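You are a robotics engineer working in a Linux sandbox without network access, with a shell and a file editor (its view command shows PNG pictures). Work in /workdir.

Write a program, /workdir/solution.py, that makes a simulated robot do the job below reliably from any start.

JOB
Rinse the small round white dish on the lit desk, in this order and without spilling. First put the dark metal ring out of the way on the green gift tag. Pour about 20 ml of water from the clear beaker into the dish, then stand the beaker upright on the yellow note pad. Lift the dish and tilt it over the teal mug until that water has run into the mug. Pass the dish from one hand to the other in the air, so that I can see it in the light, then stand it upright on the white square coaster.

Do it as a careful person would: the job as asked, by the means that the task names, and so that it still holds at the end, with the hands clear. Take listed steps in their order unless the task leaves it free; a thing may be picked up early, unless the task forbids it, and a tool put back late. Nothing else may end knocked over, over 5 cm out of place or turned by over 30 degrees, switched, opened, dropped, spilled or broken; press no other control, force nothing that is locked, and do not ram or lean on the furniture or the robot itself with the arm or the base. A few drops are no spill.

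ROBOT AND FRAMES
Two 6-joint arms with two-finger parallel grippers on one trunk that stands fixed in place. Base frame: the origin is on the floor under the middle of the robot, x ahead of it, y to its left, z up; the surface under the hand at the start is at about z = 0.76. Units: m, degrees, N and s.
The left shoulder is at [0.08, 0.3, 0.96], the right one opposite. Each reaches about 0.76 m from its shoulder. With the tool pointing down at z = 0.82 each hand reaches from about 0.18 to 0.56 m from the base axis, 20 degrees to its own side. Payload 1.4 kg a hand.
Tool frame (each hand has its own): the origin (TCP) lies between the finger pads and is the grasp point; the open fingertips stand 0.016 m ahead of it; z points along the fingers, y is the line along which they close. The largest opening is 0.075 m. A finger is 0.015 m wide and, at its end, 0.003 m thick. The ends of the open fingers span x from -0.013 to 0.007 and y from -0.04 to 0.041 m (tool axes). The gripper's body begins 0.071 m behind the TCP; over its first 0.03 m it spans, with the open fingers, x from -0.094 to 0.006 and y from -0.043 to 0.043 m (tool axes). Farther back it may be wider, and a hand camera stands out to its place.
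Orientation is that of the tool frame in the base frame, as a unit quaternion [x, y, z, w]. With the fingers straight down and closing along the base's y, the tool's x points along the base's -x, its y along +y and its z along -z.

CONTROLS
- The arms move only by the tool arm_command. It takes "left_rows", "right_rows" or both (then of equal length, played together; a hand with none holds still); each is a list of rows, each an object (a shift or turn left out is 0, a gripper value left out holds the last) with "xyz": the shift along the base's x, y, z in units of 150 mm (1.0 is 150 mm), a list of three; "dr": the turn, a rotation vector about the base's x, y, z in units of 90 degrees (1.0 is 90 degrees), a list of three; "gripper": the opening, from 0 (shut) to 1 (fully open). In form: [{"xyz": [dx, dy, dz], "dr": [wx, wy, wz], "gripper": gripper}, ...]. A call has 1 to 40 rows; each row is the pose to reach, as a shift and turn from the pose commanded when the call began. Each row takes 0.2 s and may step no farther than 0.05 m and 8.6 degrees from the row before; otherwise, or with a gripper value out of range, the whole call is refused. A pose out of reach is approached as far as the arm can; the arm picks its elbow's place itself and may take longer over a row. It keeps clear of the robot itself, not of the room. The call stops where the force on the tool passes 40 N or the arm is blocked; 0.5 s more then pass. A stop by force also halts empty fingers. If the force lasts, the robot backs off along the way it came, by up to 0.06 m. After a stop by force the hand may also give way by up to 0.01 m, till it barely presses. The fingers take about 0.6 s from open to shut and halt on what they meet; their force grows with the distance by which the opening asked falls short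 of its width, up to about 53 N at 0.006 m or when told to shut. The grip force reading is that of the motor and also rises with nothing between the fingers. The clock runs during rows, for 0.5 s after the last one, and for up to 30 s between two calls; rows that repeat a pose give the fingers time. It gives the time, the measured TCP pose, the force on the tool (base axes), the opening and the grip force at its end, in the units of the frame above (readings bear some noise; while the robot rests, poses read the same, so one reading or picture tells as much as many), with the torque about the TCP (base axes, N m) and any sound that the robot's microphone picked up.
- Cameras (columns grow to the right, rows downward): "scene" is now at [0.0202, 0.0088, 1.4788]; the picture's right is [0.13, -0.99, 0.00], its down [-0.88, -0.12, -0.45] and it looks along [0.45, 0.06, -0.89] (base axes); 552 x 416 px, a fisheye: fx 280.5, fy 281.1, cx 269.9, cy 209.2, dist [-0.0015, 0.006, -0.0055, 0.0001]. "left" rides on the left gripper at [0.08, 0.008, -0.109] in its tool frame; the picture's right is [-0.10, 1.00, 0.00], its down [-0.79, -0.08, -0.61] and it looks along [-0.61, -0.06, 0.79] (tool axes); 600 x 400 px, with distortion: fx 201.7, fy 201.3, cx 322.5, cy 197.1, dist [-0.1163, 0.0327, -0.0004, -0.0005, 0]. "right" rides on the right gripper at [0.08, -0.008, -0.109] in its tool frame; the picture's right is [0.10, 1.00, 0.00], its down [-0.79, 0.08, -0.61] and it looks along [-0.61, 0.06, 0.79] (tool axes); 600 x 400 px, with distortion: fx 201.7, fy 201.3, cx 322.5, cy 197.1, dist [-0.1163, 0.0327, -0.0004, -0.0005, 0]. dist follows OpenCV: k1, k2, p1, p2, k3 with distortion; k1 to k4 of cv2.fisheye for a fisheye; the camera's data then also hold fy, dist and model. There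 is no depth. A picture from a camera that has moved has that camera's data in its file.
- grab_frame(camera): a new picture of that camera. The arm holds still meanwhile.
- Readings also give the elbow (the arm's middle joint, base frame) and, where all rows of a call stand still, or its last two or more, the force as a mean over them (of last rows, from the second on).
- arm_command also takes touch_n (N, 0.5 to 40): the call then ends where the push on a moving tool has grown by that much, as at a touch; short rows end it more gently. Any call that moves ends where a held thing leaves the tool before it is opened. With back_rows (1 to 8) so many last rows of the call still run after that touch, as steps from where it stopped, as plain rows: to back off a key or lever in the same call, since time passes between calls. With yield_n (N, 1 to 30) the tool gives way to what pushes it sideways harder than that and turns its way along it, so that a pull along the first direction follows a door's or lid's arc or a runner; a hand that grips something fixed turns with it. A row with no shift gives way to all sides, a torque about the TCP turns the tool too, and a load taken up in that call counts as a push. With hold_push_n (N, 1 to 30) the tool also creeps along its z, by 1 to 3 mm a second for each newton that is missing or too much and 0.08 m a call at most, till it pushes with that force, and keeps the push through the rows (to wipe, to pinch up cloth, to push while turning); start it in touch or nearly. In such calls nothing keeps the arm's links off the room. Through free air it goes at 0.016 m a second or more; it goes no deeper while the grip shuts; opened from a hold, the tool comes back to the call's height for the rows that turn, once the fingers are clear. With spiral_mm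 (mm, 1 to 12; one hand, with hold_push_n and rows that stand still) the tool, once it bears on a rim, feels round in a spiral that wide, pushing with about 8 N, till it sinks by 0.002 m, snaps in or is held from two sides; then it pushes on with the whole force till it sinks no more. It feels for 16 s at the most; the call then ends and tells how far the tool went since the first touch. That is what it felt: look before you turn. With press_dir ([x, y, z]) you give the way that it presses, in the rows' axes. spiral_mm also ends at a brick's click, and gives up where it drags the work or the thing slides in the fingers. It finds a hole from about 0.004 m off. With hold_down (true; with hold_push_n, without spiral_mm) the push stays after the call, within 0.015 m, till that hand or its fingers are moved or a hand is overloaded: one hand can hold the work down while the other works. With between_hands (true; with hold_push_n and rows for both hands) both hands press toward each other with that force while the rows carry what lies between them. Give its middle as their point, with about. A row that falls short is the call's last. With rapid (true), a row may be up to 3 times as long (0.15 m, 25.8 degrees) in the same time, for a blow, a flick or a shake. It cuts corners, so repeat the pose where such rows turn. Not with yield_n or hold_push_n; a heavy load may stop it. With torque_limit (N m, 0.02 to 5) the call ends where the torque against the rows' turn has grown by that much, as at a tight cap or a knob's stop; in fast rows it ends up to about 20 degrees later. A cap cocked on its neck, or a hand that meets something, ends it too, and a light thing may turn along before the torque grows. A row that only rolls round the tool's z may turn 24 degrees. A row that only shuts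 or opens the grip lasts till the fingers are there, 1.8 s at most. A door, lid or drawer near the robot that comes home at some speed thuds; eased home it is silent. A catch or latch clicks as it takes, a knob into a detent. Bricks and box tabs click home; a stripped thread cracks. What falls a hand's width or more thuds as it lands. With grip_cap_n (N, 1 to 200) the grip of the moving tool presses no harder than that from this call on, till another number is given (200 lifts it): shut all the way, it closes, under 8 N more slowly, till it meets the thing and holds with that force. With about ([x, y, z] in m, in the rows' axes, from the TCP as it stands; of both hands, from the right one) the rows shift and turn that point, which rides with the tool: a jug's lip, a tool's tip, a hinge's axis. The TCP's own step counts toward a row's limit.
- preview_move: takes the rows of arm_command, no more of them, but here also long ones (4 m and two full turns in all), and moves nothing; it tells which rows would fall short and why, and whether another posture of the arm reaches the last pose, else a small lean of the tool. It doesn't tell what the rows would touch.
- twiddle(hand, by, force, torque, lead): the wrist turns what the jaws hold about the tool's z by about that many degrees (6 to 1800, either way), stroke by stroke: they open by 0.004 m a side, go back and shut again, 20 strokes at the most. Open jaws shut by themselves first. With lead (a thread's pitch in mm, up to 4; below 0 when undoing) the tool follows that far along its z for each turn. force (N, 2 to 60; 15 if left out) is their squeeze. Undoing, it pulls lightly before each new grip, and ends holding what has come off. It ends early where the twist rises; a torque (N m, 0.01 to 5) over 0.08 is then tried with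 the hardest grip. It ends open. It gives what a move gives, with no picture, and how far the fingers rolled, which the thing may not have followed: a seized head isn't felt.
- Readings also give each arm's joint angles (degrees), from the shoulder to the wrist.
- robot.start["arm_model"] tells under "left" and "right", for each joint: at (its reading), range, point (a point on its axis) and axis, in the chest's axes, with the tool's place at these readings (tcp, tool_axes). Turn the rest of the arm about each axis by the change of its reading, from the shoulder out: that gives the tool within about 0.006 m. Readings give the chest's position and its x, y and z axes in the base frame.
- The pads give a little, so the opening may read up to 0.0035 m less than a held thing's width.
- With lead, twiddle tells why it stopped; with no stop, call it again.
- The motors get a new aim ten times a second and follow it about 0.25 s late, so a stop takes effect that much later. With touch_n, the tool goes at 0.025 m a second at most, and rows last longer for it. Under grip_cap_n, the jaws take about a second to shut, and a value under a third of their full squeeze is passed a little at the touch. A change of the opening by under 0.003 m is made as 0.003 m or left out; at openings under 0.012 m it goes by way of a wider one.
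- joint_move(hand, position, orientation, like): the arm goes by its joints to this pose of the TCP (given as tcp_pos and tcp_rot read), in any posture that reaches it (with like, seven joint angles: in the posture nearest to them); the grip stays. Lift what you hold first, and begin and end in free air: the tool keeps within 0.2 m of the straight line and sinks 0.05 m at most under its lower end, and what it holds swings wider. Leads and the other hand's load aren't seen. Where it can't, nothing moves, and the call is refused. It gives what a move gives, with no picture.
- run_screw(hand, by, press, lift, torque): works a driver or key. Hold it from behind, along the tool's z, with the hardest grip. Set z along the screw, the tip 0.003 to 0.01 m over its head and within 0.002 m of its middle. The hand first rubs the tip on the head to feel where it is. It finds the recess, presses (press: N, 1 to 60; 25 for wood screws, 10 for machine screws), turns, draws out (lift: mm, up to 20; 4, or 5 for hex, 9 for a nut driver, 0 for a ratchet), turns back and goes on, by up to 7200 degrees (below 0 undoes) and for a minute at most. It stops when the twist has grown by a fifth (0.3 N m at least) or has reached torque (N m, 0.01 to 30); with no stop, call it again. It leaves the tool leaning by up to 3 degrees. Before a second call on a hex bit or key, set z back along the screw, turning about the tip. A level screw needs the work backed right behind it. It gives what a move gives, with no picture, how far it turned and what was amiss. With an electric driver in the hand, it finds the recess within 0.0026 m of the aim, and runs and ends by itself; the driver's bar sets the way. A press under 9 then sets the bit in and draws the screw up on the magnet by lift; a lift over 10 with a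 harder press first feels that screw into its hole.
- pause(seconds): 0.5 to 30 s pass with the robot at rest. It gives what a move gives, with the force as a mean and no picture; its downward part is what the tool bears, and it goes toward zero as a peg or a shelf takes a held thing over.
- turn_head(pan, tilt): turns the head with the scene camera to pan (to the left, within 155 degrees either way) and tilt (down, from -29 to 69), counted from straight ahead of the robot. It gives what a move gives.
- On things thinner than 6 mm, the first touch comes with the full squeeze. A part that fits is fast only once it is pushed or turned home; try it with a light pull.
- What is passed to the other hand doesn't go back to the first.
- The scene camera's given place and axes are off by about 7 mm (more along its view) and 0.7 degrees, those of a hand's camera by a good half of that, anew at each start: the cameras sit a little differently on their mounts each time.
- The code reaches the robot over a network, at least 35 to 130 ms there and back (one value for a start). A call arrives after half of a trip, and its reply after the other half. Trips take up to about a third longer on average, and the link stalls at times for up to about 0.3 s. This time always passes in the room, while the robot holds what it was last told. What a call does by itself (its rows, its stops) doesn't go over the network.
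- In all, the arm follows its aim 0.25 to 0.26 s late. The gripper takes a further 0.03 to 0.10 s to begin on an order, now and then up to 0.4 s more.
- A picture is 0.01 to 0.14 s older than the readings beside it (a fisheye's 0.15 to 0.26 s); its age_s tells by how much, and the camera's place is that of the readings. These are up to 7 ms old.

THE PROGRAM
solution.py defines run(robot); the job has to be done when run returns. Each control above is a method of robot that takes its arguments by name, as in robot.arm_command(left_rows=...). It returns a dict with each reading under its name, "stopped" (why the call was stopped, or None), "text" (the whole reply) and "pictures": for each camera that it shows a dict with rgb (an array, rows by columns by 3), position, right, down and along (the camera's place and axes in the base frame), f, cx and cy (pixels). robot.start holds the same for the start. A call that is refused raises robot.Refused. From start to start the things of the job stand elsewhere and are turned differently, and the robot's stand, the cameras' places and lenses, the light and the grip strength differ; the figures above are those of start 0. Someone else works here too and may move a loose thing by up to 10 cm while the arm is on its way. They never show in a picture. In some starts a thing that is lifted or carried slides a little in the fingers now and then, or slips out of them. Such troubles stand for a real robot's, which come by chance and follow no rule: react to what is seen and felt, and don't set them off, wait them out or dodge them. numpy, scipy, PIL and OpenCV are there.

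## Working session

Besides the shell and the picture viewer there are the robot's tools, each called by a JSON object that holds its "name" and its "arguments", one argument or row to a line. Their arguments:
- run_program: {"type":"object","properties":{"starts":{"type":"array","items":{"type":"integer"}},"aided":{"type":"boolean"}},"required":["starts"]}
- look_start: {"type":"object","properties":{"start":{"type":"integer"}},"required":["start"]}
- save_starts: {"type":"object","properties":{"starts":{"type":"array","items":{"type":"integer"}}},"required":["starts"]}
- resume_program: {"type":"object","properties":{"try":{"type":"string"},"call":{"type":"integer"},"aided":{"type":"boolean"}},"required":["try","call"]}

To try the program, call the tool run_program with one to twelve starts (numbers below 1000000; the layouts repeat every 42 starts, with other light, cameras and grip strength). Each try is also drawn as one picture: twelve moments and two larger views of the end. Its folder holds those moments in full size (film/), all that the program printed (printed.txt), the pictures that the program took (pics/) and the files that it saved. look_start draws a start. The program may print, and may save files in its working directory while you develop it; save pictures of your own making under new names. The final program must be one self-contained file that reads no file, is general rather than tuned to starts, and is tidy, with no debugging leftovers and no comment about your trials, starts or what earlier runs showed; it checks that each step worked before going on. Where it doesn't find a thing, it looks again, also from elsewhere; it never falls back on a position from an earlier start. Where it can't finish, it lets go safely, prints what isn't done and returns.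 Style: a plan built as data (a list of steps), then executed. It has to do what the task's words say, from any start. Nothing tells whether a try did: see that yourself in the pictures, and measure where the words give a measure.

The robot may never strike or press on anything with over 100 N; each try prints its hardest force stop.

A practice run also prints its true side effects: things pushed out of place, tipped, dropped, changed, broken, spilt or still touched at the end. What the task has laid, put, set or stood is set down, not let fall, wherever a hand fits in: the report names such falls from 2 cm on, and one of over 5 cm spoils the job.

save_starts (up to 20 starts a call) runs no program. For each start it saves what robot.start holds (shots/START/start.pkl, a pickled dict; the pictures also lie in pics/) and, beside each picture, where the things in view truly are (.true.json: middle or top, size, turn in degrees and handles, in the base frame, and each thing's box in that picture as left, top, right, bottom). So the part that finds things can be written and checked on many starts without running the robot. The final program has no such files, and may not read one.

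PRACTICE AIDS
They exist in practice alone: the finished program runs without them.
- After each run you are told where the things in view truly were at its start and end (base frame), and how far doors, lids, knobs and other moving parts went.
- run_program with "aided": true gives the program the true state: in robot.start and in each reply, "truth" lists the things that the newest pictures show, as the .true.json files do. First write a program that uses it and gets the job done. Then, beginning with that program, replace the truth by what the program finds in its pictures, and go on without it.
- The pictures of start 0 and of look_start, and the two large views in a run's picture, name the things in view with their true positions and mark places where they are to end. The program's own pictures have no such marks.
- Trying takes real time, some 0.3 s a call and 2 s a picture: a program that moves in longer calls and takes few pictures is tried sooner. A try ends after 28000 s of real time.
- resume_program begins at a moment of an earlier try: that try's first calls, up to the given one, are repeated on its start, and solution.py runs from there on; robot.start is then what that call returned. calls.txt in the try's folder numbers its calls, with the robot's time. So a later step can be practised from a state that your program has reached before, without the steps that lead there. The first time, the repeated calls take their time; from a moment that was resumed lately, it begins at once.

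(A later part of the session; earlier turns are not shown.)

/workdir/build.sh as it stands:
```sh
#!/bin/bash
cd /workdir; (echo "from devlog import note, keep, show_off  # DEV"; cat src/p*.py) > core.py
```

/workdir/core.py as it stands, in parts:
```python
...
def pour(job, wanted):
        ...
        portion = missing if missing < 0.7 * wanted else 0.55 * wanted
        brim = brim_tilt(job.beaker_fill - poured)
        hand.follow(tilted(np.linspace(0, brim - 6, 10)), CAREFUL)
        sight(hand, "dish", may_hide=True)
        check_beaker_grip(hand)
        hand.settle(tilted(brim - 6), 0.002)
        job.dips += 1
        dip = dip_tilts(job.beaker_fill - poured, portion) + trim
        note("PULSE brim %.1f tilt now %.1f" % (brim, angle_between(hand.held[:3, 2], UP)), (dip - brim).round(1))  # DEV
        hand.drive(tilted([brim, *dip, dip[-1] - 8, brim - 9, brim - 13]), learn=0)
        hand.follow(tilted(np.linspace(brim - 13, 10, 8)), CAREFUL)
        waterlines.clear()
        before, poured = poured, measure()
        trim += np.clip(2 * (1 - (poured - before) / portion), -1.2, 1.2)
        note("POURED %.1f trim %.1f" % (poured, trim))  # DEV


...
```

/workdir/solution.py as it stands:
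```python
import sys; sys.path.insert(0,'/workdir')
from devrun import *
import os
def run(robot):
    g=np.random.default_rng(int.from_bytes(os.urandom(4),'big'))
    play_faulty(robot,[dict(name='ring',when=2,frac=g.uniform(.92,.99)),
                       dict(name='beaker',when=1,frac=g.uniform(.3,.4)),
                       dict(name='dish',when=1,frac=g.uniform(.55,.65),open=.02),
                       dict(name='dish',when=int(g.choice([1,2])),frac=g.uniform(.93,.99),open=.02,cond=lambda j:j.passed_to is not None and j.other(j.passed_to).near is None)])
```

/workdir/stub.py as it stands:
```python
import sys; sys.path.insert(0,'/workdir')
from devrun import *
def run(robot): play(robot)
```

```bash
cd /workdir && for d in runs/026_* runs/028_* runs/030_* runs/031_*; do echo "$d $(grep -E 'pour plan' $d/log.txt | head -1 | cut -c1-60)"; grep -E "LEVEL|PULSE|POURED" $d/log.txt | cut -c1-100 | tr '\n' ';' | sed -e 's/LEVEL [0-9.]* margin//g' -e 's/tilt now/now/g'; echo; done | head -80
```

```text
runs/026_start12 pour plan left -100.00000000000001 59.99999999999999
 0.09 ml 159.3 pool 0.0; 0.38 ml 160.4 pool 0.0;PULSE brim 58.8 now 52.7 [5.2 5.8 6.3]; 0.21 ml 152.8 pool 7.7;POURED 7.7 trim 0.6;PULSE brim 59.9 now 53.8 [6.1 6.7 7.3]; 0.41 ml 138.5 pool 22.8;POURED 22.3 trim 0.2;
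runs/026_start15 pour plan left -50.0 50.0
 0.76 ml 131.7 pool 0.0; 0.69 ml 132.0 pool 0.0;PULSE brim 62.9 now 56.7 [5.2 5.7 6.3]; 0.40 ml 116.6 pool 13.3;POURED 14.3 trim -0.6;PULSE brim 64.9 now 58.6 [3.9 4.4]; 0.60 ml 110.0 pool 20.1;POURED 21.0 trim -1.0;
runs/026_start16 pour plan left -60.0 50.0
 0.50 ml 121.8 pool 0.0; 0.49 ml 121.3 pool 0.0;PULSE brim 64.4 now 59.1 [5.2 5.7 6.3]; 0.15 ml 103.6 pool 14.6;POURED 16.2 trim -0.9;PULSE brim 66.8 now 61.5 [2.8 3.1]; 0.10 ml 100.8 pool 18.5;POURED 19.5 trim -0.7;
runs/026_start17 pour plan left -50.0 50.0
 0.32 ml 112.6 pool 0.0; 0.38 ml 112.8 pool 0.0;PULSE brim 65.7 now 59.1 [5.2 5.7 6.3]; 0.24 ml 97.4 pool 12.9;POURED 14.1 trim -0.6;PULSE brim 67.7 now 61.2 [4.1 4.5]; 0.28 ml 92.0 pool 19.5;POURED 20.1 trim -0.6;
runs/026_start2 pour plan left -60.00000000000001 50.0
 0.69 ml 138.7 pool 0.0; 0.64 ml 139.2 pool 0.0;PULSE brim 61.9 now 55.4 [5.2 5.7 6.2]; 0.96 ml 125.9 pool 12.0;POURED 12.6 trim -0.3;PULSE brim 63.7 now 57.0 [4.9 5.4]; 0.21 ml 118.2 pool 20.1;POURED 20.5 trim -0.4;
runs/026_start3 pour plan left -49.99999999999999 50.0
 0.93 ml 146.0 pool 0.0; 0.75 ml 146.7 pool 0.0;PULSE brim 60.8 now 54.9 [5.2 5.7 6.3]; 1.04 ml 134.0 pool 12.0;POURED 12.4 trim -0.3;PULSE brim 62.6 now 56.0 [5.1 5.6]; 0.99 ml 126.8 pool 20.6;POURED 20.3 trim -0.3;
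runs/026_start5 pour plan left -60.00000000000001 50.0
 1.11 ml 118.4 pool 0.0; 0.92 ml 117.9 pool 0.0;PULSE brim 64.9 now 59.0 [5.2 5.7 6.3]; 0.50 ml 105.4 pool 10.8;POURED 11.7 trim -0.1;PULSE brim 66.6 now 60.5 [5.5 6.1]; 0.40 ml 93.4 pool 21.7;POURED 23.1 trim -0.9;
runs/026_start8 pour plan left -50.00000000000001 50.00000000000001
 0.83 ml 122.7 pool 0.0; 0.75 ml 122.8 pool 0.0;PULSE brim 64.2 now 58.1 [5.2 5.7 6.3]; 0.83 ml 110.0 pool 12.4;POURED 12.6 trim -0.3;PULSE brim 66.0 now 59.4 [4.9 5.5]; 0.44 ml 100.5 pool 22.2;POURED 22.3 trim -0.9;
runs/028_start18 pour plan left -60.0 50.0
 0.90 ml 142.2 pool 0.0; 0.73 ml 142.2 pool 0.0;PULSE brim 61.4 now 55.6 [5.2 5.7 6.3]; 0.93 ml 131.5 pool 9.6;POURED 10.1 trim 0.2;PULSE brim 62.9 now 56.7 [5.1 5.5 6. ]; 0.95 ml 119.9 pool 21.7;POURED 22.0 trim -0.2;
runs/028_start19 pour plan left -59.99999999999999 49.99999999999999
 0.57 ml 131.0 pool 0.0; 0.60 ml 131.7 pool 0.0;PULSE brim 62.9 now 56.8 [5.2 5.7 6.3]; 0.68 ml 120.1 pool 11.2;POURED 11.4 trim -0.1;PULSE brim 64.6 now 57.9 [5.6 6.2]; 0.90 ml 111.8 pool 21.1;POURED 20.5 trim -0.2;
runs/028_start20 pour plan left -60.0 49.99999999999999
 0.64 ml 162.2 pool 0.0; 0.55 ml 163.4 pool 0.0;PULSE brim 58.3 now 52.2 [5.2 5.8 6.3]; 0.56 ml 153.7 pool 8.1;POURED 8.9 trim 0.4;PULSE brim 59.7 now 53.3 [5.6 6.2 6.7]; 0.52 ml 142.1 pool 19.0;POURED 20.1 trim 0.4;
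runs/028_start21 pour plan left -60.00000000000001 49.99999999999999
 1.13 ml 126.8 pool 0.0; 0.83 ml 127.1 pool 0.0;PULSE brim 63.6 now 57.3 [5.2 5.7 6.3]; 1.02 ml 117.0 pool 9.2;POURED 9.6 trim 0.2;PULSE brim 65.0 now 59.1 [5.3 5.8 6.3]; 0.91 ml 104.4 pool 21.1;POURED 21.9 trim -0.1;
runs/028_start22 pour plan left -80.0 50.0
 0.38 ml 123.3 pool 0.0; 0.36 ml 123.4 pool 0.0;PULSE brim 64.1 now 57.7 [5.2 5.7 6.3]; 0.56 ml 112.5 pool 11.6;POURED 11.2 trim -0.0;PULSE brim 65.7 now 59.8 [5.7 6.3]; 0.69 ml 103.9 pool 21.1;POURED 20.3 trim -0.1;
runs/028_start23 pour plan left -60.0 50.0
 0.56 ml 135.9 pool 0.0; 0.50 ml 134.9 pool 0.0;PULSE brim 62.5 now 56.3 [5.2 5.7 6.2]; 0.30 ml 127.3 pool 9.6;POURED 8.6 trim 0.4;PULSE brim 63.7 now 57.5 [5.7 6.3 6.8]; 0.13 ml 110.2 pool 22.8;POURED 23.7 trim -0.2;
runs/028_start24 pour plan left -59.99999999999999 50.00000000000001
 0.42 ml 147.6 pool 0.0; 0.52 ml 147.7 pool 0.0;PULSE brim 60.7 now 54.7 [5.2 5.7 6.3]; 0.86 ml 135.8 pool 11.6;POURED 11.7 trim -0.1;PULSE brim 62.3 now 55.8 [5.4 6. ]; 0.88 ml 129.0 pool 20.1;POURED 19.4 trim 0.0;
runs/028_start25 pour plan left -60.0 50.0
 0.39 ml 147.9 pool 0.0; 0.47 ml 149.2 pool 0.0;PULSE brim 60.4 now 54.4 [5.2 5.7 6.3]; 1.03 ml 137.4 pool 11.6;POURED 11.7 trim -0.1;PULSE brim 62.1 now 55.7 [5.4 6. ]; 0.57 ml 127.2 pool 21.1;POURED 21.6 trim -0.5;
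runs/028_start26 pour plan left -60.00000000000001 50.0
 0.80 ml 160.6 pool 0.0; 0.68 ml 160.8 pool 0.0;PULSE brim 58.7 now 52.6 [5.2 5.8 6.3]; 1.08 ml 148.1 pool 10.8;POURED 11.7 trim -0.1;PULSE brim 60.5 now 54.1 [5.4 6. ]; 0.92 ml 139.5 pool 20.1;POURED 20.7 trim -0.3;
runs/028_start27 pour plan left -60.00000000000001 50.0
 0.76 ml 147.5 pool 0.0; 0.63 ml 147.8 pool 0.0;PULSE brim 60.7 now 54.3 [5.2 5.7 6.3]; 0.61 ml 137.5 pool 8.8;POURED 9.6 trim 0.3;PULSE brim 62.0 now 55.9 [5.3 5.8 6.3]; 0.56 ml 127.1 pool 21.1;POURED 20.9 trim 0.1;
runs/028_start28 pour plan left -50.0 50.00000000000001
 0.90 ml 153.5 pool 0.0; 0.87 ml 153.9 pool 0.0;PULSE brim 59.8 now 53.3 [5.2 5.7 6.3]; 0.76 ml 141.0 pool 12.9;POURED 12.9 trim -0.3;PULSE brim 61.6 now 55.0 [4.8 5.3]; 0.48 ml 133.2 pool 21.7;POURED 21.2 trim -0.7;
runs/028_start29 pour plan left -59.99999999999999 50.0
 1.01 ml 133.1 pool 0.0; 0.80 ml 132.6 pool 0.0;PULSE brim 62.8 now 56.9 [5.2 5.7 6.2]; 0.47 ml 123.2 pool 9.2;POURED 9.3 trim 0.3;PULSE brim 64.1 now 57.8 [5.4 6.  6.5]; 0.54 ml 112.1 pool 19.5;POURED 20.0 trim 0.3;
runs/030_start42 pour plan left -60.0 50.0
 0.44 ml 149.2 pool 0.0; 0.48 ml 148.9 pool 0.0;PULSE brim 60.5 now 54.2 [5.2 5.7 6.3]; 0.50 ml 133.6 pool 13.7;POURED 14.6 trim -0.6;PULSE brim 62.6 now 56.1 [3.8 4.2]; 0.44 ml 128.8 pool 18.0;POURED 19.1 trim -0.3;
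runs/030_start45 pour plan left -50.0 50.00000000000001
 0.59 ml 117.9 pool 0.0; 0.63 ml 117.0 pool 0.0;PULSE brim 65.0 now 58.8 [5.2 5.7 6.3]; 0.03 ml 110.1 pool 10.0;POURED 8.5 trim 0.5;PULSE brim 66.3 now 60.1 [5.8 6.4 6.9]; 0.11 ml 94.0 pool 19.5;POURED 21.3 trim 0.2;
runs/030_start50 pour plan left -50.00000000000001 50.0
 0.47 ml 141.5 pool 0.0; 0.55 ml 141.8 pool 0.0;PULSE brim 61.5 now 55.7 [5.2 5.7 6.2]; 0.35 ml 127.7 pool 11.2;POURED 12.6 trim -0.3;PULSE brim 63.3 now 57.2 [4.9 5.4]; 0.31 ml 119.8 pool 18.5;POURED 20.2 trim -0.4;
runs/030_start55 pour plan left -59.99999999999999 50.0
 0.62 ml 139.4 pool 0.0; 0.62 ml 139.6 pool 0.0;PULSE brim 61.8 now 55.3 [5.2 5.7 6.2]; 0.40 ml 124.4 pool 14.2;POURED 14.7 trim -0.7;PULSE brim 63.9 now 57.9 [3.7 4.1]; 0.34 ml 120.5 pool 15.6;POURED 17.4 trim 0.3;
runs/030_start60 

runs/030_start65 pour plan left -60.0 50.00000000000001
 0.70 ml 155.0 pool 0.0; 0.75 ml 155.1 pool 0.0;PULSE brim 59.6 now 53.0 [5.2 5.7 6.3]; 0.79 ml 143.5 pool 9.6;POURED 10.6 trim 0.1;PULSE brim 61.1 now 54.7 [4.9 5.3 5.8]; 0.65 ml 135.2 pool 18.5;POURED 19.2 trim 0.2;
runs/031_start44 pour plan left -60.0 50.0
 0.38 ml 112.7 pool 0.0; 0.56 ml 112.1 pool 0.0;PULSE brim 65.7 now 59.8 [5.2 5.7 6.3]; 0.33 ml 98.0 pool 12.0;POURED 13.1 trim -0.4;PULSE brim 67.7 now 61.3 [4.7 5.2]; 0.29 ml 90.2 pool 20.1;POURED 21.0 trim -0.7;
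runs/031_start47 pour plan left -70.0 50.0
 0.31 ml 134.1 pool 0.0; 0.43 ml 134.0 pool 0.0;PULSE brim 62.6 now 56.9 [5.2 5.7 6.2]; 0.32 ml 122.3 pool 11.6;POURED 11.7 trim -0.1;PULSE brim 64.3 now 58.1 [5.4 6. ]; 0.29 ml 112.7 pool 21.7;POURED 21.5 trim -0.5;
runs/031_start50 pour plan left -50.0 50.0
 0.50 ml 140.9 pool 0.0; 0.54 ml 140.9 pool 0.0;PULSE brim 61.6 now 55.6 [5.2 5.7 6.2]; 0.33 ml 127.4 pool 11.6;POURED 12.5 trim -0.3;PULSE brim 63.4 now 57.1 [5.  5.5]; 0.30 ml 117.9 pool 19.5;POURED 21.3 trim -0.6;
runs/031_start56 pour plan left -60.00000000000001 50.0
 0.73 ml 155.5 pool 0.0; 0.59 ml 155.6 pool 0.0;PULSE brim 59.5 now 53.2 [5.2 5.7 6.3]; 0.80 ml 143.9 pool 10.8;POURED 11.2 trim -0.0;PULSE brim 61.1 now 54.8 [5.7 6.3]; 1.10 ml 133.7 pool 22.2;POURED 22.1 trim -0.5;
runs/031_start60 pour plan left -60.0 50.0
 0.50 ml 139.5 pool 0.0; 0.52 ml 139.0 pool 0.0;PULSE brim 61.9 now 55.9 [5.2 5.7 6.2]; 0.18 ml 132.0 pool 6.7;POURED 6.8 trim 0.8;PULSE brim 62.9 now 56.9 [5.7 6.1 6.6 7.1]; 0.24 ml 114.2 pool 23.9;POURED 24.4 trim 0.1;
runs/031_start71 pour plan left -60.00000000000001 50.0
 1.01 ml 122.2 pool 0.0; 0.75 ml 121.8 pool 0.0;PULSE brim 64.4 now 58.1 [5.2 5.7 6.3]; 0.27 ml 109.5 pool 10.4;POURED 11.3 trim -0.1;PULSE brim 66.0 now 59.9 [5.6 6.3]; 0.28 ml 101.2 pool 20.6;POURED 20.6 trim -0.2;
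```

```bash
cd /workdir && ./build.sh && cp stub.py solution.py && python -c "import core"
```

```text
(no output)
```

{"name": "run_program", "arguments": {
  "starts": [84,85,88,90,91,93,94,95,97,98,102,110]
}}

```text
start 84: the program ran to its end; ended at 252 s after 139 calls; force stops 0; side effects: none; picture: runs/032_start84/film.png
truly, at the start (base frame, m): napkin ring middle [0.47, 0.03, 0.773], turned -90.0 degrees; gift tag middle [0.699, 0.128, 0.761], turned -168.0 degrees; water beaker middle [0.47, 0.17, 0.815], turned -90.0 degrees; pin dish middle [0.47, 0.03, 0.773], turned -90.0 degrees; note pad middle [0.565, 0.165, 0.766], turned -90.0 degrees; mug middle [0.477, -0.115, 0.807], turned 60.0 degrees; blank coaster middle [0.679, -0.014, 0.762], turned 77.0 degrees; bookplate middle [0.55, -0.4, 0.761], turned -94.0 degrees; copy paper stack middle [0.587, 0.36, 0.776], turned -90.0 degrees; stapler head middle [0.518, -0.54, 0.808], turned to -0.0 degrees (shut 0.0, open 12.0); desk light switch middle [0.638, -0.158, 0.866], slid to 0.012 (shut 0.0, open 0.012); stapler middle [0.52, -0.54, 0.78], turned -90.0 degrees; desk top drawer middle [0.597, 0.223, 0.663], slid to 0.0 (shut 0.0, open 0.368); printer test page button middle [0.68, 0.465, 0.912], slid to -0.0 (shut 0.0, open 0.002); printer power button middle [0.68, 0.495, 0.912], slid to -0.0 (shut 0.0, open 0.002); printer middle [0.661, 0.36, 0.834], turned -90.0 degrees
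truly, at the end (base frame, m): napkin ring middle [0.693, 0.128, 0.77], turned -52.0 degrees; gift tag middle [0.699, 0.128, 0.761], turned -168.0 degrees; water beaker middle [0.568, 0.166, 0.827], turned -107.0 degrees; pin dish middle [0.678, -0.014, 0.777], turned 141.0 degrees; note pad middle [0.565, 0.165, 0.766], turned -90.0 degrees; mug middle [0.477, -0.115, 0.807], turned 60.0 degrees; blank coaster middle [0.679, -0.014, 0.762], turned 77.0 degrees; stapler head middle [0.518, -0.54, 0.808], turned to -0.0 degrees (shut 0.0, open 12.0); bookplate middle [0.55, -0.4, 0.761], turned -94.0 degrees; stapler middle [0.52, -0.54, 0.78], turned -90.0 degrees; copy paper stack middle [0.587, 0.36, 0.776], turned -90.0 degrees; hole punch lever middle [0.537, -0.67, 0.883], turned to -0.0 degrees (shut 0.0, open 32.0); printer test page button middle [0.68, 0.465, 0.912], slid to -0.0 (shut 0.0, open 0.002); printer power button middle [0.68, 0.495, 0.912], slid to -0.0 (shut 0.0, open 0.002); desk light switch middle [0.638, -0.158, 0.866], slid to 0.012 (shut 0.0, open 0.012); hole punch ram middle [0.56, -0.67, 0.797], slid to -0.0 (shut 0.0, open 0.016)
truly, parts that move: stapler head turns from 0 (shut) to 12 (open) degrees: -0 at the start, -0 to -0 on the way, -0 at the end; desk light switch slides from 0 (shut) to 12 (open) mm: 12 at the start, 12 to 12 on the way, 12 at the end; desk top drawer slides from 0 (shut) to 368 (open) mm: 0 at the start, 0 to 0 on the way, 0 at the end; printer test page button slides from 0 (shut) to 2 (open) mm: -0 at the start, -0 to -0 on the way, -0 at the end; printer power button slides from 0 (shut) to 2 (open) mm: -0 at the start, -0 to -0 on the way, -0 at the end; hole punch lever turns from 0 (shut) to 32 (open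) degrees: -0 at the start, -0 to -0 on the way, -0 at the end; desk middle drawer slides from 0 (shut) to 368 (open) mm: 0 at the start, 0 to 0 on the way, 0 at the end; hole punch ram slides from 0 (shut) to 16 (open) mm: -0 at the start, -0 to -0 on the way, -0 at the end

start 85: the program ran to its end; ended at 292 s after 160 calls; force stops 0; side effects: none; picture: runs/032_start85/film.png
truly, at the start (base frame, m): napkin ring middle [0.47, 0.03, 0.773], turned -90.0 degrees; gift tag middle [0.681, 0.033, 0.761], turned -21.0 degrees; water beaker middle [0.453, 0.132, 0.815], turned -99.0 degrees; pin dish middle [0.47, 0.03, 0.773], turned -90.0 degrees; note pad middle [0.599, 0.085, 0.766], turned -180.0 degrees; mug middle [0.453, -0.1, 0.807], turned 33.0 degrees; blank coaster middle [0.59, -0.01, 0.762], turned -90.0 degrees; bookplate middle [0.55, -0.4, 0.761], turned -94.0 degrees; copy paper stack middle [0.587, 0.36, 0.776], turned -90.0 degrees; desk light switch middle [0.638, -0.158, 0.866], slid to 0.012 (shut 0.0, open 0.012); stapler head middle [0.518, -0.54, 0.808], turned to -0.0 degrees (shut 0.0, open 12.0); stapler middle [0.52, -0.54, 0.78], turned -90.0 degrees; desk top drawer middle [0.597, 0.223, 0.663], slid to 0.0 (shut 0.0, open 0.368); printer test page button middle [0.68, 0.465, 0.912], slid to -0.0 (shut 0.0, open 0.002); printer power button middle [0.68, 0.495, 0.912], slid to -0.0 (shut 0.0, open 0.002); printer middle [0.661, 0.36, 0.834], turned -90.0 degrees
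truly, at the end (base frame, m): napkin ring middle [0.68, 0.033, 0.77], turned -124.0 degrees; gift tag middle [0.681, 0.033, 0.761], turned -21.0 degrees; water beaker middle [0.602, 0.083, 0.827], turned -119.0 degrees; pin dish middle [0.59, -0.011, 0.777], turned 178.0 degrees; note pad middle [0.599, 0.085, 0.766], turned -180.0 degrees; mug middle [0.453, -0.1, 0.807], turned 33.0 degrees; blank coaster middle [0.59, -0.01, 0.762], turned -90.0 degrees; stapler head middle [0.518, -0.54, 0.808], turned to -0.0 degrees (shut 0.0, open 12.0); bookplate middle [0.55, -0.4, 0.761], turned -94.0 degrees; stapler middle [0.52, -0.54, 0.78], turned -90.0 degrees; copy paper stack middle [0.587, 0.36, 0.776], turned -90.0 degrees; hole punch lever middle [0.537, -0.67, 0.883], turned to -0.0 degrees (shut 0.0, open 32.0); printer test page button middle [0.68, 0.465, 0.912], slid to -0.0 (shut 0.0, open 0.002); printer power button middle [0.68, 0.495, 0.912], slid to -0.0 (shut 0.0, open 0.002); hole punch ram middle [0.56, -0.67, 0.797], slid to -0.0 (shut 0.0, open 0.016); hole punch middle [0.55, -0.67, 0.791], turned -90.0 degrees
truly, parts that move: desk light switch slides from 0 (shut) to 12 (open) mm: 12 at the start, 12 to 12 on the way, 12 at the end; stapler head turns from 0 (shut) to 12 (open) degrees: -0 at the start, -0 to -0 on the way, -0 at the end; desk top drawer slides from 0 (shut) to 368 (open) mm: 0 at the start, 0 to 0 on the way, 0 at the end; printer test page button slides from 0 (shut) to 2 (open) mm: -0 at the start, -0 to -0 on the way, -0 at the end; printer power button slides from 0 (shut) to 2 (open) mm: -0 at the start, -0 to -0 on the way, -0 at the end; hole punch lever turns from 0 (shut) to 32 (open) degrees: -0 at the start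, -0 to -0 on the way, -0 at the end; hole punch ram slides from 0 (shut) to 16 (open) mm: -0 at the start, -0 to -0 on the way, -0 at the end; desk middle drawer slides from 0 (shut) to 368 (open) mm: 0 at the start, 0 to 0 on the way, 0 at the end
Setback in 'stand the beaker on the note pad': the pad is not where it was.
Setback in 'stand the beaker on the note pad': the pad is not where it was.

start 88: the program ran to its end; ended at 255 s after 138 calls; force stops 0; side effects: none; picture: runs/032_start88/film.png
truly, at the start (base frame, m): napkin ring middle [0.47, 0.03, 0.773], turned -90.0 degrees; gift tag middle [0.687, 0.092, 0.761], turned 17.0 degrees; water beaker middle [0.47, 0.17, 0.815], turned -90.0 degrees; pin dish middle [0.47, 0.03, 0.773], turned -90.0 degrees; note pad middle [0.588, 0.129, 0.766], turned 81.0 degrees; mug middle [0.456, -0.156, 0.807], turned -85.0 degrees; blank coaster middle [0.665, -0.042, 0.762], turned -171.0 degrees; bookplate middle [0.55, -0.4, 0.761], turned -94.0 degrees; copy paper stack middle [0.587, 0.36, 0.776], turned -90.0 degrees; stapler head middle [0.518, -0.54, 0.808], turned to -0.0 degrees (shut 0.0, open 12.0); desk light switch middle [0.638, -0.158, 0.866], slid to 0.012 (shut 0.0, open 0.012); stapler middle [0.52, -0.54, 0.78], turned -90.0 degrees; desk top drawer middle [0.597, 0.223, 0.663], slid to 0.0 (shut 0.0, open 0.368); printer test page button middle [0.68, 0.465, 0.912], slid to -0.0 (shut 0.0, open 0.002); printer power button middle [0.68, 0.495, 0.912], slid to -0.0 (shut 0.0, open 0.002); printer middle [0.661, 0.36, 0.834], turned -90.0 degrees
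truly, at the end (base frame, m): napkin ring middle [0.688, 0.093, 0.77], turned -99.0 degrees; gift tag middle [0.687, 0.092, 0.761], turned 17.0 degrees; water beaker middle [0.588, 0.128, 0.827], turned -106.0 degrees; pin dish middle [0.664, -0.042, 0.777], turned 128.0 degrees; note pad middle [0.588, 0.129, 0.766], turned 81.0 degrees; mug middle [0.456, -0.156, 0.807], turned -85.0 degrees; blank coaster middle [0.665, -0.042, 0.762], turned -171.0 degrees; stapler head middle [0.518, -0.54, 0.808], turned to -0.0 degrees (shut 0.0, open 12.0); bookplate middle [0.55, -0.4, 0.761], turned -94.0 degrees; stapler middle [0.52, -0.54, 0.78], turned -90.0 degrees; copy paper stack middle [0.587, 0.36, 0.776], turned -90.0 degrees; hole punch lever middle [0.537, -0.67, 0.883], turned to -0.0 degrees (shut 0.0, open 32.0); printer test page button middle [0.68, 0.465, 0.912], slid to -0.0 (shut 0.0, open 0.002); printer power button middle [0.68, 0.495, 0.912], slid to -0.0 (shut 0.0, open 0.002); desk light switch middle [0.638, -0.158, 0.866], slid to 0.012 (shut 0.0, open 0.012); hole punch ram middle [0.56, -0.67, 0.797], slid to -0.0 (shut 0.0, open 0.016)
truly, parts that move: stapler head turns from 0 (shut) to 12 (open) degrees: -0 at the start, -0 to -0 on the way, -0 at the end; desk light switch slides from 0 (shut) to 12 (open) mm: 12 at the start, 12 to 12 on the way, 12 at the end; desk top drawer slides from 0 (shut) to 368 (open) mm: 0 at the start, 0 to 0 on the way, 0 at the end; printer test page button slides from 0 (shut) to 2 (open) mm: -0 at the start, -0 to -0 on the way, -0 at the end; printer power button slides from 0 (shut) to 2 (open) mm: -0 at the start, -0 to -0 on the way, -0 at the end; hole punch lever turns from 0 (shut) to 32 (open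) degrees: -0 at the start, -0 to -0 on the way, -0 at the end; desk middle drawer slides from 0 (shut) to 368 (open) mm: 0 at the start, 0 to 0 on the way, 0 at the end; hole punch ram slides from 0 (shut) to 16 (open) mm: -0 at the start, -0 to -0 on the way, -0 at the end

start 90: the program ran to its end; ended at 258 s after 142 calls; force stops 0; side effects: none; picture: runs/032_start90/film.png
truly, at the start (base frame, m): napkin ring middle [0.47, -0.07, 0.773], turned -90.0 degrees; gift tag middle [0.681, -0.003, 0.761], turned 167.0 degrees; water beaker middle [0.47, 0.07, 0.815], turned -90.0 degrees; pin dish middle [0.47, -0.07, 0.773], turned -90.0 degrees; note pad middle [0.565, 0.065, 0.766], turned -90.0 degrees; mug middle [0.519, -0.262, 0.807], turned 166.0 degrees; blank coaster middle [0.673, -0.135, 0.762], turned 130.0 degrees; copy paper stack middle [0.587, 0.26, 0.776], turned -90.0 degrees; desk light switch middle [0.638, -0.258, 0.866], slid to 0.012 (shut 0.0, open 0.012); bookplate middle [0.55, -0.5, 0.761], turned -94.0 degrees; folded glasses middle [0.48, 0.56, 0.781], turned -140.0 degrees; computer power button middle [0.538, 0.6, 0.874], slid to -0.0 (shut 0.0, open 0.002); desk top drawer middle [0.597, 0.123, 0.663], slid to 0.0 (shut 0.0, open 0.368); printer middle [0.661, 0.26, 0.834], turned -90.0 degrees; stapler head middle [0.518, -0.64, 0.808], turned to -0.0 degrees (shut 0.0, open 12.0); stapler middle [0.52, -0.64, 0.78], turned -90.0 degrees
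truly, at the end (base frame, m): napkin ring middle [0.683, -0.002, 0.77], turned -94.0 degrees; gift tag middle [0.681, -0.003, 0.761], turned 167.0 degrees; water beaker middle [0.567, 0.065, 0.827], turned -76.0 degrees; pin dish middle [0.671, -0.135, 0.777], turned 161.0 degrees; note pad middle [0.565, 0.065, 0.766], turned -90.0 degrees; mug middle [0.495, -0.167, 0.807], turned 164.0 degrees; blank coaster middle [0.673, -0.135, 0.762], turned 130.0 degrees; bookplate middle [0.55, -0.5, 0.761], turned -94.0 degrees; copy paper stack middle [0.587, 0.26, 0.776], turned -90.0 degrees; desk light switch middle [0.638, -0.258, 0.866], slid to 0.012 (shut 0.0, open 0.012); stapler head middle [0.518, -0.64, 0.808], turned to -0.0 degrees (shut 0.0, open 12.0); printer test page button middle [0.68, 0.365, 0.912], slid to -0.0 (shut 0.0, open 0.002); printer power button middle [0.68, 0.395, 0.912], slid to -0.0 (shut 0.0, open 0.002); stapler middle [0.52, -0.64, 0.78], turned -90.0 degrees
truly, parts that move: desk light switch slides from 0 (shut) to 12 (open) mm: 12 at the start, 12 to 12 on the way, 12 at the end; computer power button slides from 0 (shut) to 2 (open) mm: -0 at the start, -0 to -0 on the way, -0 at the end; desk top drawer slides from 0 (shut) to 368 (open) mm: 0 at the start, 0 to 0 on the way, 0 at the end; stapler head turns from 0 (shut) to 12 (open) degrees: -0 at the start, -0 to -0 on the way, -0 at the end; desk middle drawer slides from 0 (shut) to 368 (open) mm: 0 at the start, 0 to 0 on the way, 0 at the end; printer power button slides from 0 (shut) to 2 (open) mm: -0 at the start, -0 to -0 on the way, -0 at the end; printer toner lid turns from 0 (shut) to 80 (open) degrees: -0 at the start, -0 to -0 on the way, -0 at the end; printer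 test page button slides from 0 (shut) to 2 (open) mm: -0 at the start, -0 to -0 on the way, -0 at the end

start 91: the program ran to its end; ended at 272 s after 156 calls; force stops 0; side effects: dish is still touched; picture: runs/032_start91/film.png
truly, at the start (base frame, m): napkin ring middle [0.42, 0.03, 0.773], turned -90.0 degrees; gift tag middle [0.66, 0.087, 0.761], turned -87.0 degrees; water beaker middle [0.42, 0.17, 0.815], turned -90.0 degrees; pin dish middle [0.42, 0.03, 0.773], turned -90.0 degrees; note pad middle [0.546, 0.097, 0.766], turned 92.0 degrees; mug middle [0.447, -0.12, 0.807], turned 90.0 degrees; blank coaster middle [0.615, -0.105, 0.762], turned 13.0 degrees; bookplate middle [0.5, -0.4, 0.761], turned -94.0 degrees; copy paper stack middle [0.537, 0.36, 0.776], turned -90.0 degrees; desk light switch middle [0.588, -0.158, 0.866], slid to 0.012 (shut 0.0, open 0.012); stapler head middle [0.468, -0.54, 0.808], turned to -0.0 degrees (shut 0.0, open 12.0); stapler middle [0.47, -0.54, 0.78], turned -90.0 degrees; desk top drawer middle [0.547, 0.223, 0.663], slid to 0.0 (shut 0.0, open 0.368); printer test page button middle [0.63, 0.465, 0.912], slid to -0.0 (shut 0.0, open 0.002); printer power button middle [0.63, 0.495, 0.912], slid to -0.0 (shut 0.0, open 0.002); printer middle [0.611, 0.36, 0.834], turned -90.0 degrees
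truly, at the end (base frame, m): napkin ring middle [0.662, 0.088, 0.77], turned -94.0 degrees; gift tag middle [0.66, 0.087, 0.761], turned -87.0 degrees; water beaker middle [0.549, 0.095, 0.827], turned -68.0 degrees; pin dish middle [0.399, 0.321, 0.882], turned 26.0 degrees; note pad middle [0.546, 0.097, 0.766], turned 92.0 degrees; mug middle [0.499, -0.056, 0.807], turned 89.0 degrees; blank coaster middle [0.615, -0.105, 0.762], turned 13.0 degrees; copy paper stack middle [0.537, 0.36, 0.776], turned -90.0 degrees; stapler head middle [0.468, -0.54, 0.808], turned to -0.0 degrees (shut 0.0, open 12.0); bookplate middle [0.5, -0.4, 0.761], turned -94.0 degrees; printer test page button middle [0.63, 0.465, 0.912], slid to -0.0 (shut 0.0, open 0.002); desk top drawer middle [0.547, 0.223, 0.663], slid to 0.0 (shut 0.0, open 0.368); printer power button middle [0.63, 0.495, 0.912], slid to -0.0 (shut 0.0, open 0.002); stapler middle [0.47, -0.54, 0.78], turned -90.0 degrees; printer middle [0.611, 0.36, 0.834], turned -90.0 degrees; folded glasses middle [0.43, 0.66, 0.781], turned -140.0 degrees
truly, parts that move: desk light switch slides from 0 (shut) to 12 (open) mm: 12 at the start, 12 to 12 on the way, 12 at the end; stapler head turns from 0 (shut) to 12 (open) degrees: -0 at the start, -0 to -0 on the way, -0 at the end; desk top drawer slides from 0 (shut) to 368 (open) mm: 0 at the start, 0 to 0 on the way, 0 at the end; printer test page button slides from 0 (shut) to 2 (open) mm: -0 at the start, -0 to -0 on the way, -0 at the end; printer power button slides from 0 (shut) to 2 (open) mm: -0 at the start, -0 to -0 on the way, -0 at the end; hole punch lever turns from 0 (shut) to 32 (open) degrees: -0 at the start, -0 to -0 on the way, -0 at the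 end; hole punch ram slides from 0 (shut) to 16 (open) mm: -0 at the start, -0 to -0 on the way, -0 at the end; desk middle drawer slides from 0 (shut) to 368 (open) mm: 0 at the start, 0 to 0 on the way, 0 at the end
Setback in 'stand the dish on the coaster': there is no room to stand the dish on the coaster.
Setback in 'stand the dish on the coaster': there is no room to stand the dish on the coaster.
Setback in 'stand the dish on the coaster': there is no room to stand the dish on the coaster.
Setback in 'stand the dish on the coaster': there is no room to stand the dish on the coaster.
Setback in 'stand the dish on the coaster': there is no room to stand the dish on the coaster.
Setback in 'stand the dish on the coaster': there is no room to stand the dish on the coaster.
gave up stand the dish on the coaster

start 93: the program ran to its end; ended at 267 s after 141 calls; force stops 0; side effects: none; picture: runs/032_start93/film.png
truly, at the start (base frame, m): napkin ring middle [0.42, -0.02, 0.773], turned -90.0 degrees; gift tag middle [0.563, 0.012, 0.761], turned 110.0 degrees; water beaker middle [0.405, 0.078, 0.815], turned 5.0 degrees; pin dish middle [0.42, -0.02, 0.773], turned -90.0 degrees; note pad middle [0.515, 0.115, 0.766], turned -90.0 degrees; mug middle [0.451, -0.17, 0.807], turned 109.0 degrees; blank coaster middle [0.592, -0.087, 0.762], turned 5.0 degrees; copy paper stack middle [0.537, 0.31, 0.776], turned -90.0 degrees; desk light switch middle [0.588, -0.208, 0.866], slid to 0.012 (shut 0.0, open 0.012); bookplate middle [0.5, -0.45, 0.761], turned -94.0 degrees; printer power button middle [0.63, 0.445, 0.912], slid to -0.0 (shut 0.0, open 0.002); desk top drawer middle [0.547, 0.173, 0.663], slid to 0.0 (shut 0.0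, open 0.368); printer middle [0.611, 0.31, 0.834], turned -90.0 degrees; stapler head middle [0.468, -0.59, 0.808], turned to -0.0 degrees (shut 0.0, open 12.0); stapler middle [0.47, -0.59, 0.78], turned -90.0 degrees; folded glasses middle [0.43, 0.61, 0.781], turned -140.0 degrees
truly, at the end (base frame, m): napkin ring middle [0.564, 0.013, 0.77], turned -63.0 degrees; gift tag middle [0.563, 0.012, 0.761], turned 110.0 degrees; water beaker middle [0.518, 0.115, 0.827], turned 52.0 degrees; pin dish middle [0.593, -0.088, 0.777], turned -8.0 degrees; note pad middle [0.515, 0.115, 0.766], turned -90.0 degrees; mug middle [0.451, -0.17, 0.807], turned 109.0 degrees; blank coaster middle [0.592, -0.087, 0.762], turned 5.0 degrees; bookplate middle [0.5, -0.45, 0.761], turned -94.0 degrees; copy paper stack middle [0.537, 0.31, 0.776], turned -90.0 degrees; stapler head middle [0.468, -0.59, 0.808], turned to -0.0 degrees (shut 0.0, open 12.0); printer test page button middle [0.63, 0.415, 0.912], slid to -0.0 (shut 0.0, open 0.002); stapler middle [0.47, -0.59, 0.78], turned -90.0 degrees; printer power button middle [0.63, 0.445, 0.912], slid to -0.0 (shut 0.0, open 0.002); desk light switch middle [0.588, -0.208, 0.866], slid to 0.012 (shut 0.0, open 0.012); hole punch lever middle [0.487, -0.72, 0.883], turned to -0.0 degrees (shut 0.0, open 32.0); printer middle [0.611, 0.31, 0.834], turned -90.0 degrees
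truly, parts that move: desk light switch slides from 0 (shut) to 12 (open) mm: 12 at the start, 12 to 12 on the way, 12 at the end; printer power button slides from 0 (shut) to 2 (open) mm: -0 at the start, -0 to -0 on the way, -0 at the end; desk top drawer slides from 0 (shut) to 368 (open) mm: 0 at the start, 0 to 0 on the way, 0 at the end; stapler head turns from 0 (shut) to 12 (open) degrees: -0 at the start, -0 to -0 on the way, -0 at the end; hole punch lever turns from 0 (shut) to 32 (open) degrees: -0 at the start, -0 to -0 on the way, -0 at the end; printer test page button slides from 0 (shut) to 2 (open) mm: -0 at the start, -0 to -0 on the way, -0 at the end; hole punch ram slides from 0 (shut) to 16 (open) mm: -0 at the start, -0 to -0 on the way, -0 at the end; desk middle drawer slides from 0 (shut) to 368 (open) mm: 0 at the start, 0 to 0 on the way, 0 at the end

start 94: the program ran to its end; ended at 250 s after 138 calls; force stops 0; side effects: none; picture: runs/032_start94/film.png
truly, at the start (base frame, m): napkin ring middle [0.47, -0.02, 0.773], turned -90.0 degrees; gift tag middle [0.676, 0.054, 0.761], turned 160.0 degrees; water beaker middle [0.466, 0.072, 0.815], turned -94.0 degrees; pin dish middle [0.47, -0.02, 0.773], turned -90.0 degrees; note pad middle [0.588, 0.073, 0.766], turned -83.0 degrees; mug middle [0.456, -0.161, 0.807], turned 57.0 degrees; blank coaster middle [0.635, -0.109, 0.762], turned -63.0 degrees; copy paper stack middle [0.587, 0.31, 0.776], turned -90.0 degrees; bookplate middle [0.55, -0.45, 0.761], turned -94.0 degrees; desk light switch middle [0.638, -0.208, 0.866], slid to 0.012 (shut 0.0, open 0.012); printer power button middle [0.68, 0.445, 0.912], slid to -0.0 (shut 0.0, open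 0.002); stapler head middle [0.518, -0.59, 0.808], turned to -0.0 degrees (shut 0.0, open 12.0); desk top drawer middle [0.597, 0.173, 0.663], slid to 0.0 (shut 0.0, open 0.368); stapler middle [0.52, -0.59, 0.78], turned -90.0 degrees; folded glasses middle [0.48, 0.61, 0.781], turned -140.0 degrees; printer middle [0.661, 0.31, 0.834], turned -90.0 degrees
truly, at the end (base frame, m): napkin ring middle [0.678, 0.053, 0.77], turned -145.0 degrees; gift tag middle [0.676, 0.054, 0.761], turned 160.0 degrees; water beaker middle [0.592, 0.071, 0.827], turned -89.0 degrees; pin dish middle [0.633, -0.11, 0.777], turned 165.0 degrees; note pad middle [0.588, 0.073, 0.766], turned -83.0 degrees; mug middle [0.456, -0.161, 0.807], turned 57.0 degrees; blank coaster middle [0.635, -0.109, 0.762], turned -63.0 degrees; bookplate middle [0.55, -0.45, 0.761], turned -94.0 degrees; stapler head middle [0.518, -0.59, 0.808], turned to -0.0 degrees (shut 0.0, open 12.0); copy paper stack middle [0.587, 0.31, 0.776], turned -90.0 degrees; stapler middle [0.52, -0.59, 0.78], turned -90.0 degrees; printer test page button middle [0.68, 0.415, 0.912], slid to -0.0 (shut 0.0, open 0.002); desk light switch middle [0.638, -0.208, 0.866], slid to 0.012 (shut 0.0, open 0.012); printer power button middle [0.68, 0.445, 0.912], slid to -0.0 (shut 0.0, open 0.002); hole punch lever middle [0.537, -0.72, 0.883], turned to -0.0 degrees (shut 0.0, open 32.0)
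truly, parts that move: desk light switch slides from 0 (shut) to 12 (open) mm: 12 at the start, 12 to 12 on the way, 12 at the end; printer power button slides from 0 (shut) to 2 (open) mm: -0 at the start, -0 to -0 on the way, -0 at the end; stapler head turns from 0 (shut) to 12 (open) degrees: -0 at the start, -0 to -0 on the way, -0 at the end; desk top drawer slides from 0 (shut) to 368 (open) mm: 0 at the start, 0 to 0 on the way, 0 at the end; computer power button slides from 0 (shut) to 2 (open) mm: -0 at the start, -0 to -0 on the way, -0 at the end; hole punch lever turns from 0 (shut) to 32 (open) degrees: -0 at the start, -0 to -0 on the way, -0 at the end; printer test page button slides from 0 (shut) to 2 (open) mm: -0 at the start, -0 to -0 on the way, -0 at the end; desk middle drawer slides from 0 (shut) to 368 (open) mm: 0 at the start, 0 to 0 on the way, 0 at the end

start 95: the program ran to its end; ended at 252 s after 144 calls; force stops 0; side effects: none; picture: runs/032_start95/film.png
truly, at the start (base frame, m): napkin ring middle [0.47, 0.03, 0.773], turned -90.0 degrees; gift tag middle [0.715, 0.015, 0.761], turned 93.0 degrees; water beaker middle [0.47, 0.17, 0.815], turned -90.0 degrees; pin dish middle [0.47, 0.03, 0.773], turned -90.0 degrees; note pad middle [0.565, 0.165, 0.766], turned -90.0 degrees; mug middle [0.501, -0.151, 0.807], turned -35.0 degrees; blank coaster middle [0.601, 0.049, 0.762], turned 111.0 degrees; bookplate middle [0.55, -0.4, 0.761], turned -94.0 degrees; copy paper stack middle [0.587, 0.36, 0.776], turned -90.0 degrees; stapler head middle [0.518, -0.54, 0.808], turned to -0.0 degrees (shut 0.0, open 12.0); desk light switch middle [0.638, -0.158, 0.866], slid to 0.012 (shut 0.0, open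 0.012); stapler middle [0.52, -0.54, 0.78], turned -90.0 degrees; desk top drawer middle [0.597, 0.223, 0.663], slid to 0.0 (shut 0.0, open 0.368); printer test page button middle [0.68, 0.465, 0.912], slid to -0.0 (shut 0.0, open 0.002); printer power button middle [0.68, 0.495, 0.912], slid to -0.0 (shut 0.0, open 0.002); printer middle [0.661, 0.36, 0.834], turned -90.0 degrees
truly, at the end (base frame, m): napkin ring middle [0.689, 0.017, 0.77], turned -84.0 degrees; gift tag middle [0.715, 0.015, 0.761], turned 93.0 degrees; water beaker middle [0.567, 0.165, 0.827], turned -92.0 degrees; pin dish middle [0.599, 0.05, 0.777], turned 175.0 degrees; note pad middle [0.565, 0.165, 0.766], turned -90.0 degrees; mug middle [0.501, -0.151, 0.807], turned -35.0 degrees; blank coaster middle [0.601, 0.048, 0.762], turned 112.0 degrees; stapler head middle [0.518, -0.54, 0.808], turned to -0.0 degrees (shut 0.0, open 12.0); bookplate middle [0.55, -0.4, 0.761], turned -94.0 degrees; stapler middle [0.52, -0.54, 0.78], turned -90.0 degrees; copy paper stack middle [0.587, 0.36, 0.776], turned -90.0 degrees; hole punch lever middle [0.537, -0.67, 0.883], turned to -0.0 degrees (shut 0.0, open 32.0); printer test page button middle [0.68, 0.465, 0.912], slid to -0.0 (shut 0.0, open 0.002); printer power button middle [0.68, 0.495, 0.912], slid to -0.0 (shut 0.0, open 0.002); desk light switch middle [0.638, -0.158, 0.866], slid to 0.012 (shut 0.0, open 0.012); hole punch ram middle [0.56, -0.67, 0.797], slid to -0.0 (shut 0.0, open 0.016)
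truly, parts that move: stapler head turns from 0 (shut) to 12 (open) degrees: -0 at the start, -0 to -0 on the way, -0 at the end; desk light switch slides from 0 (shut) to 12 (open) mm: 12 at the start, 12 to 12 on the way, 12 at the end; desk top drawer slides from 0 (shut) to 368 (open) mm: 0 at the start, 0 to 0 on the way, 0 at the end; printer test page button slides from 0 (shut) to 2 (open) mm: -0 at the start, -0 to -0 on the way, -0 at the end; printer power button slides from 0 (shut) to 2 (open) mm: -0 at the start, -0 to -0 on the way, -0 at the end; hole punch lever turns from 0 (shut) to 32 (open) degrees: -0 at the start, -0 to -0 on the way, -0 at the end; desk middle drawer slides from 0 (shut) to 368 (open) mm: 0 at the start, 0 to 0 on the way, 0 at the end; hole punch ram slides from 0 (shut) to 16 (open) mm: -0 at the start, -0 to -0 on the way, -0 at the end

start 97: the program ran to its end; ended at 247 s after 140 calls; force stops 0; side effects: none; picture: runs/032_start97/film.png
truly, at the start (base frame, m): napkin ring middle [0.42, 0.03, 0.773], turned -90.0 degrees; gift tag middle [0.673, 0.07, 0.761], turned -71.0 degrees; water beaker middle [0.42, 0.17, 0.815], turned -90.0 degrees; pin dish middle [0.42, 0.03, 0.773], turned -90.0 degrees; note pad middle [0.515, 0.165, 0.766], turned -90.0 degrees; mug middle [0.473, -0.153, 0.807], turned 177.0 degrees; blank coaster middle [0.624, -0.059, 0.762], turned 179.0 degrees; copy paper stack middle [0.537, 0.36, 0.776], turned -90.0 degrees; bookplate middle [0.5, -0.4, 0.761], turned -94.0 degrees; desk light switch middle [0.588, -0.158, 0.866], slid to 0.012 (shut 0.0, open 0.012); stapler head middle [0.468, -0.54, 0.808], turned to -0.0 degrees (shut 0.0, open 12.0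); stapler middle [0.47, -0.54, 0.78], turned -90.0 degrees; desk top drawer middle [0.547, 0.223, 0.663], slid to 0.0 (shut 0.0, open 0.368); printer test page button middle [0.63, 0.465, 0.912], slid to -0.0 (shut 0.0, open 0.002); printer power button middle [0.63, 0.495, 0.912], slid to -0.0 (shut 0.0, open 0.002); printer middle [0.611, 0.36, 0.834], turned -90.0 degrees
truly, at the end (base frame, m): napkin ring middle [0.675, 0.07, 0.77], turned -67.0 degrees; gift tag middle [0.673, 0.07, 0.761], turned -71.0 degrees; water beaker middle [0.519, 0.165, 0.827], turned -54.0 degrees; pin dish middle [0.62, -0.06, 0.777], turned 2.0 degrees; note pad middle [0.515, 0.165, 0.766], turned -90.0 degrees; mug middle [0.473, -0.153, 0.807], turned 177.0 degrees; blank coaster middle [0.624, -0.059, 0.762], turned 179.0 degrees; stapler head middle [0.468, -0.54, 0.808], turned to -0.0 degrees (shut 0.0, open 12.0); bookplate middle [0.5, -0.4, 0.761], turned -94.0 degrees; copy paper stack middle [0.537, 0.36, 0.776], turned -90.0 degrees; stapler middle [0.47, -0.54, 0.78], turned -90.0 degrees; printer test page button middle [0.63, 0.465, 0.912], slid to -0.0 (shut 0.0, open 0.002); hole punch lever middle [0.487, -0.67, 0.883], turned to -0.0 degrees (shut 0.0, open 32.0); printer power button middle [0.63, 0.495, 0.912], slid to -0.0 (shut 0.0, open 0.002); desk light switch middle [0.588, -0.158, 0.866], slid to 0.012 (shut 0.0, open 0.012); hole punch ram middle [0.51, -0.67, 0.797], slid to -0.0 (shut 0.0, open 0.016)
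truly, parts that move: desk light switch slides from 0 (shut) to 12 (open) mm: 12 at the start, 12 to 12 on the way, 12 at the end; stapler head turns from 0 (shut) to 12 (open) degrees: -0 at the start, -0 to -0 on the way, -0 at the end; desk top drawer slides from 0 (shut) to 368 (open) mm: 0 at the start, 0 to 0 on the way, 0 at the end; printer test page button slides from 0 (shut) to 2 (open) mm: -0 at the start, -0 to -0 on the way, -0 at the end; printer power button slides from 0 (shut) to 2 (open) mm: -0 at the start, -0 to -0 on the way, -0 at the end; hole punch ram slides from 0 (shut) to 16 (open) mm: -0 at the start, -0 to -0 on the way, -0 at the end; hole punch lever turns from 0 (shut) to 32 (open) degrees: -0 at the start, -0 to -0 on the way, -0 at the end; desk middle drawer slides from 0 (shut) to 368 (open) mm: 0 at the start, 0 to 0 on the way, 0 at the end

start 98: the program ran to its end; ended at 264 s after 142 calls; force stops 0; side effects: none; picture: runs/032_start98/film.png
truly, at the start (base frame, m): napkin ring middle [0.47, -0.07, 0.773], turned -90.0 degrees; gift tag middle [0.698, 0.0, 0.761], turned -5.0 degrees; water beaker middle [0.445, 0.032, 0.815], turned 29.0 degrees; pin dish middle [0.47, -0.07, 0.773], turned -90.0 degrees; note pad middle [0.587, 0.022, 0.766], turned -64.0 degrees; mug middle [0.454, -0.201, 0.807], turned 67.0 degrees; blank coaster middle [0.708, -0.116, 0.762], turned -116.0 degrees; copy paper stack middle [0.587, 0.26, 0.776], turned -90.0 degrees; desk light switch middle [0.638, -0.258, 0.866], slid to 0.012 (shut 0.0, open 0.012); bookplate middle [0.55, -0.5, 0.761], turned -94.0 degrees; printer test page button middle [0.68, 0.365, 0.912], slid to -0.0 (shut 0.0, open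 0.002); folded glasses middle [0.48, 0.56, 0.781], turned -140.0 degrees; printer power button middle [0.68, 0.395, 0.912], slid to -0.0 (shut 0.0, open 0.002); computer power button middle [0.538, 0.6, 0.874], slid to -0.0 (shut 0.0, open 0.002); desk top drawer middle [0.597, 0.123, 0.663], slid to 0.0 (shut 0.0, open 0.368); printer middle [0.661, 0.26, 0.834], turned -90.0 degrees
truly, at the end (base frame, m): napkin ring middle [0.692, -0.008, 0.77], turned -83.0 degrees; gift tag middle [0.7, 0.001, 0.761], turned -5.0 degrees; water beaker middle [0.589, 0.021, 0.827], turned 36.0 degrees; pin dish middle [0.713, -0.118, 0.777], turned 137.0 degrees; note pad middle [0.587, 0.022, 0.766], turned -64.0 degrees; mug middle [0.454, -0.201, 0.807], turned 67.0 degrees; blank coaster middle [0.708, -0.116, 0.762], turned -116.0 degrees; bookplate middle [0.55, -0.5, 0.761], turned -94.0 degrees; copy paper stack middle [0.587, 0.26, 0.776], turned -90.0 degrees; desk light switch middle [0.638, -0.258, 0.866], slid to 0.012 (shut 0.0, open 0.012); stapler head middle [0.518, -0.64, 0.808], turned to -0.0 degrees (shut 0.0, open 12.0); printer test page button middle [0.68, 0.365, 0.912], slid to -0.0 (shut 0.0, open 0.002); printer power button middle [0.68, 0.395, 0.912], slid to -0.0 (shut 0.0, open 0.002); stapler middle [0.52, -0.64, 0.78], turned -90.0 degrees
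truly, parts that move: desk light switch slides from 0 (shut) to 12 (open) mm: 12 at the start, 12 to 12 on the way, 12 at the end; printer test page button slides from 0 (shut) to 2 (open) mm: -0 at the start, -0 to -0 on the way, -0 at the end; printer power button slides from 0 (shut) to 2 (open) mm: -0 at the start, -0 to -0 on the way, -0 at the end; computer power button slides from 0 (shut) to 2 (open) mm: -0 at the start, -0 to -0 on the way, -0 at the end; desk top drawer slides from 0 (shut) to 368 (open) mm: 0 at the start, 0 to 0 on the way, 0 at the end; stapler head turns from 0 (shut) to 12 (open) degrees: -0 at the start, -0 to -0 on the way, -0 at the end; desk middle drawer slides from 0 (shut) to 368 (open) mm: 0 at the start, 0 to 0 on the way, 0 at the end; printer toner lid turns from 0 (shut) to 80 (open) degrees: -0 at the start, -0 to -0 on the way, -0 at the end

start 102: the program ran to its end; ended at 244 s after 135 calls; force stops 0; side effects: none; picture: runs/032_start102/film.png
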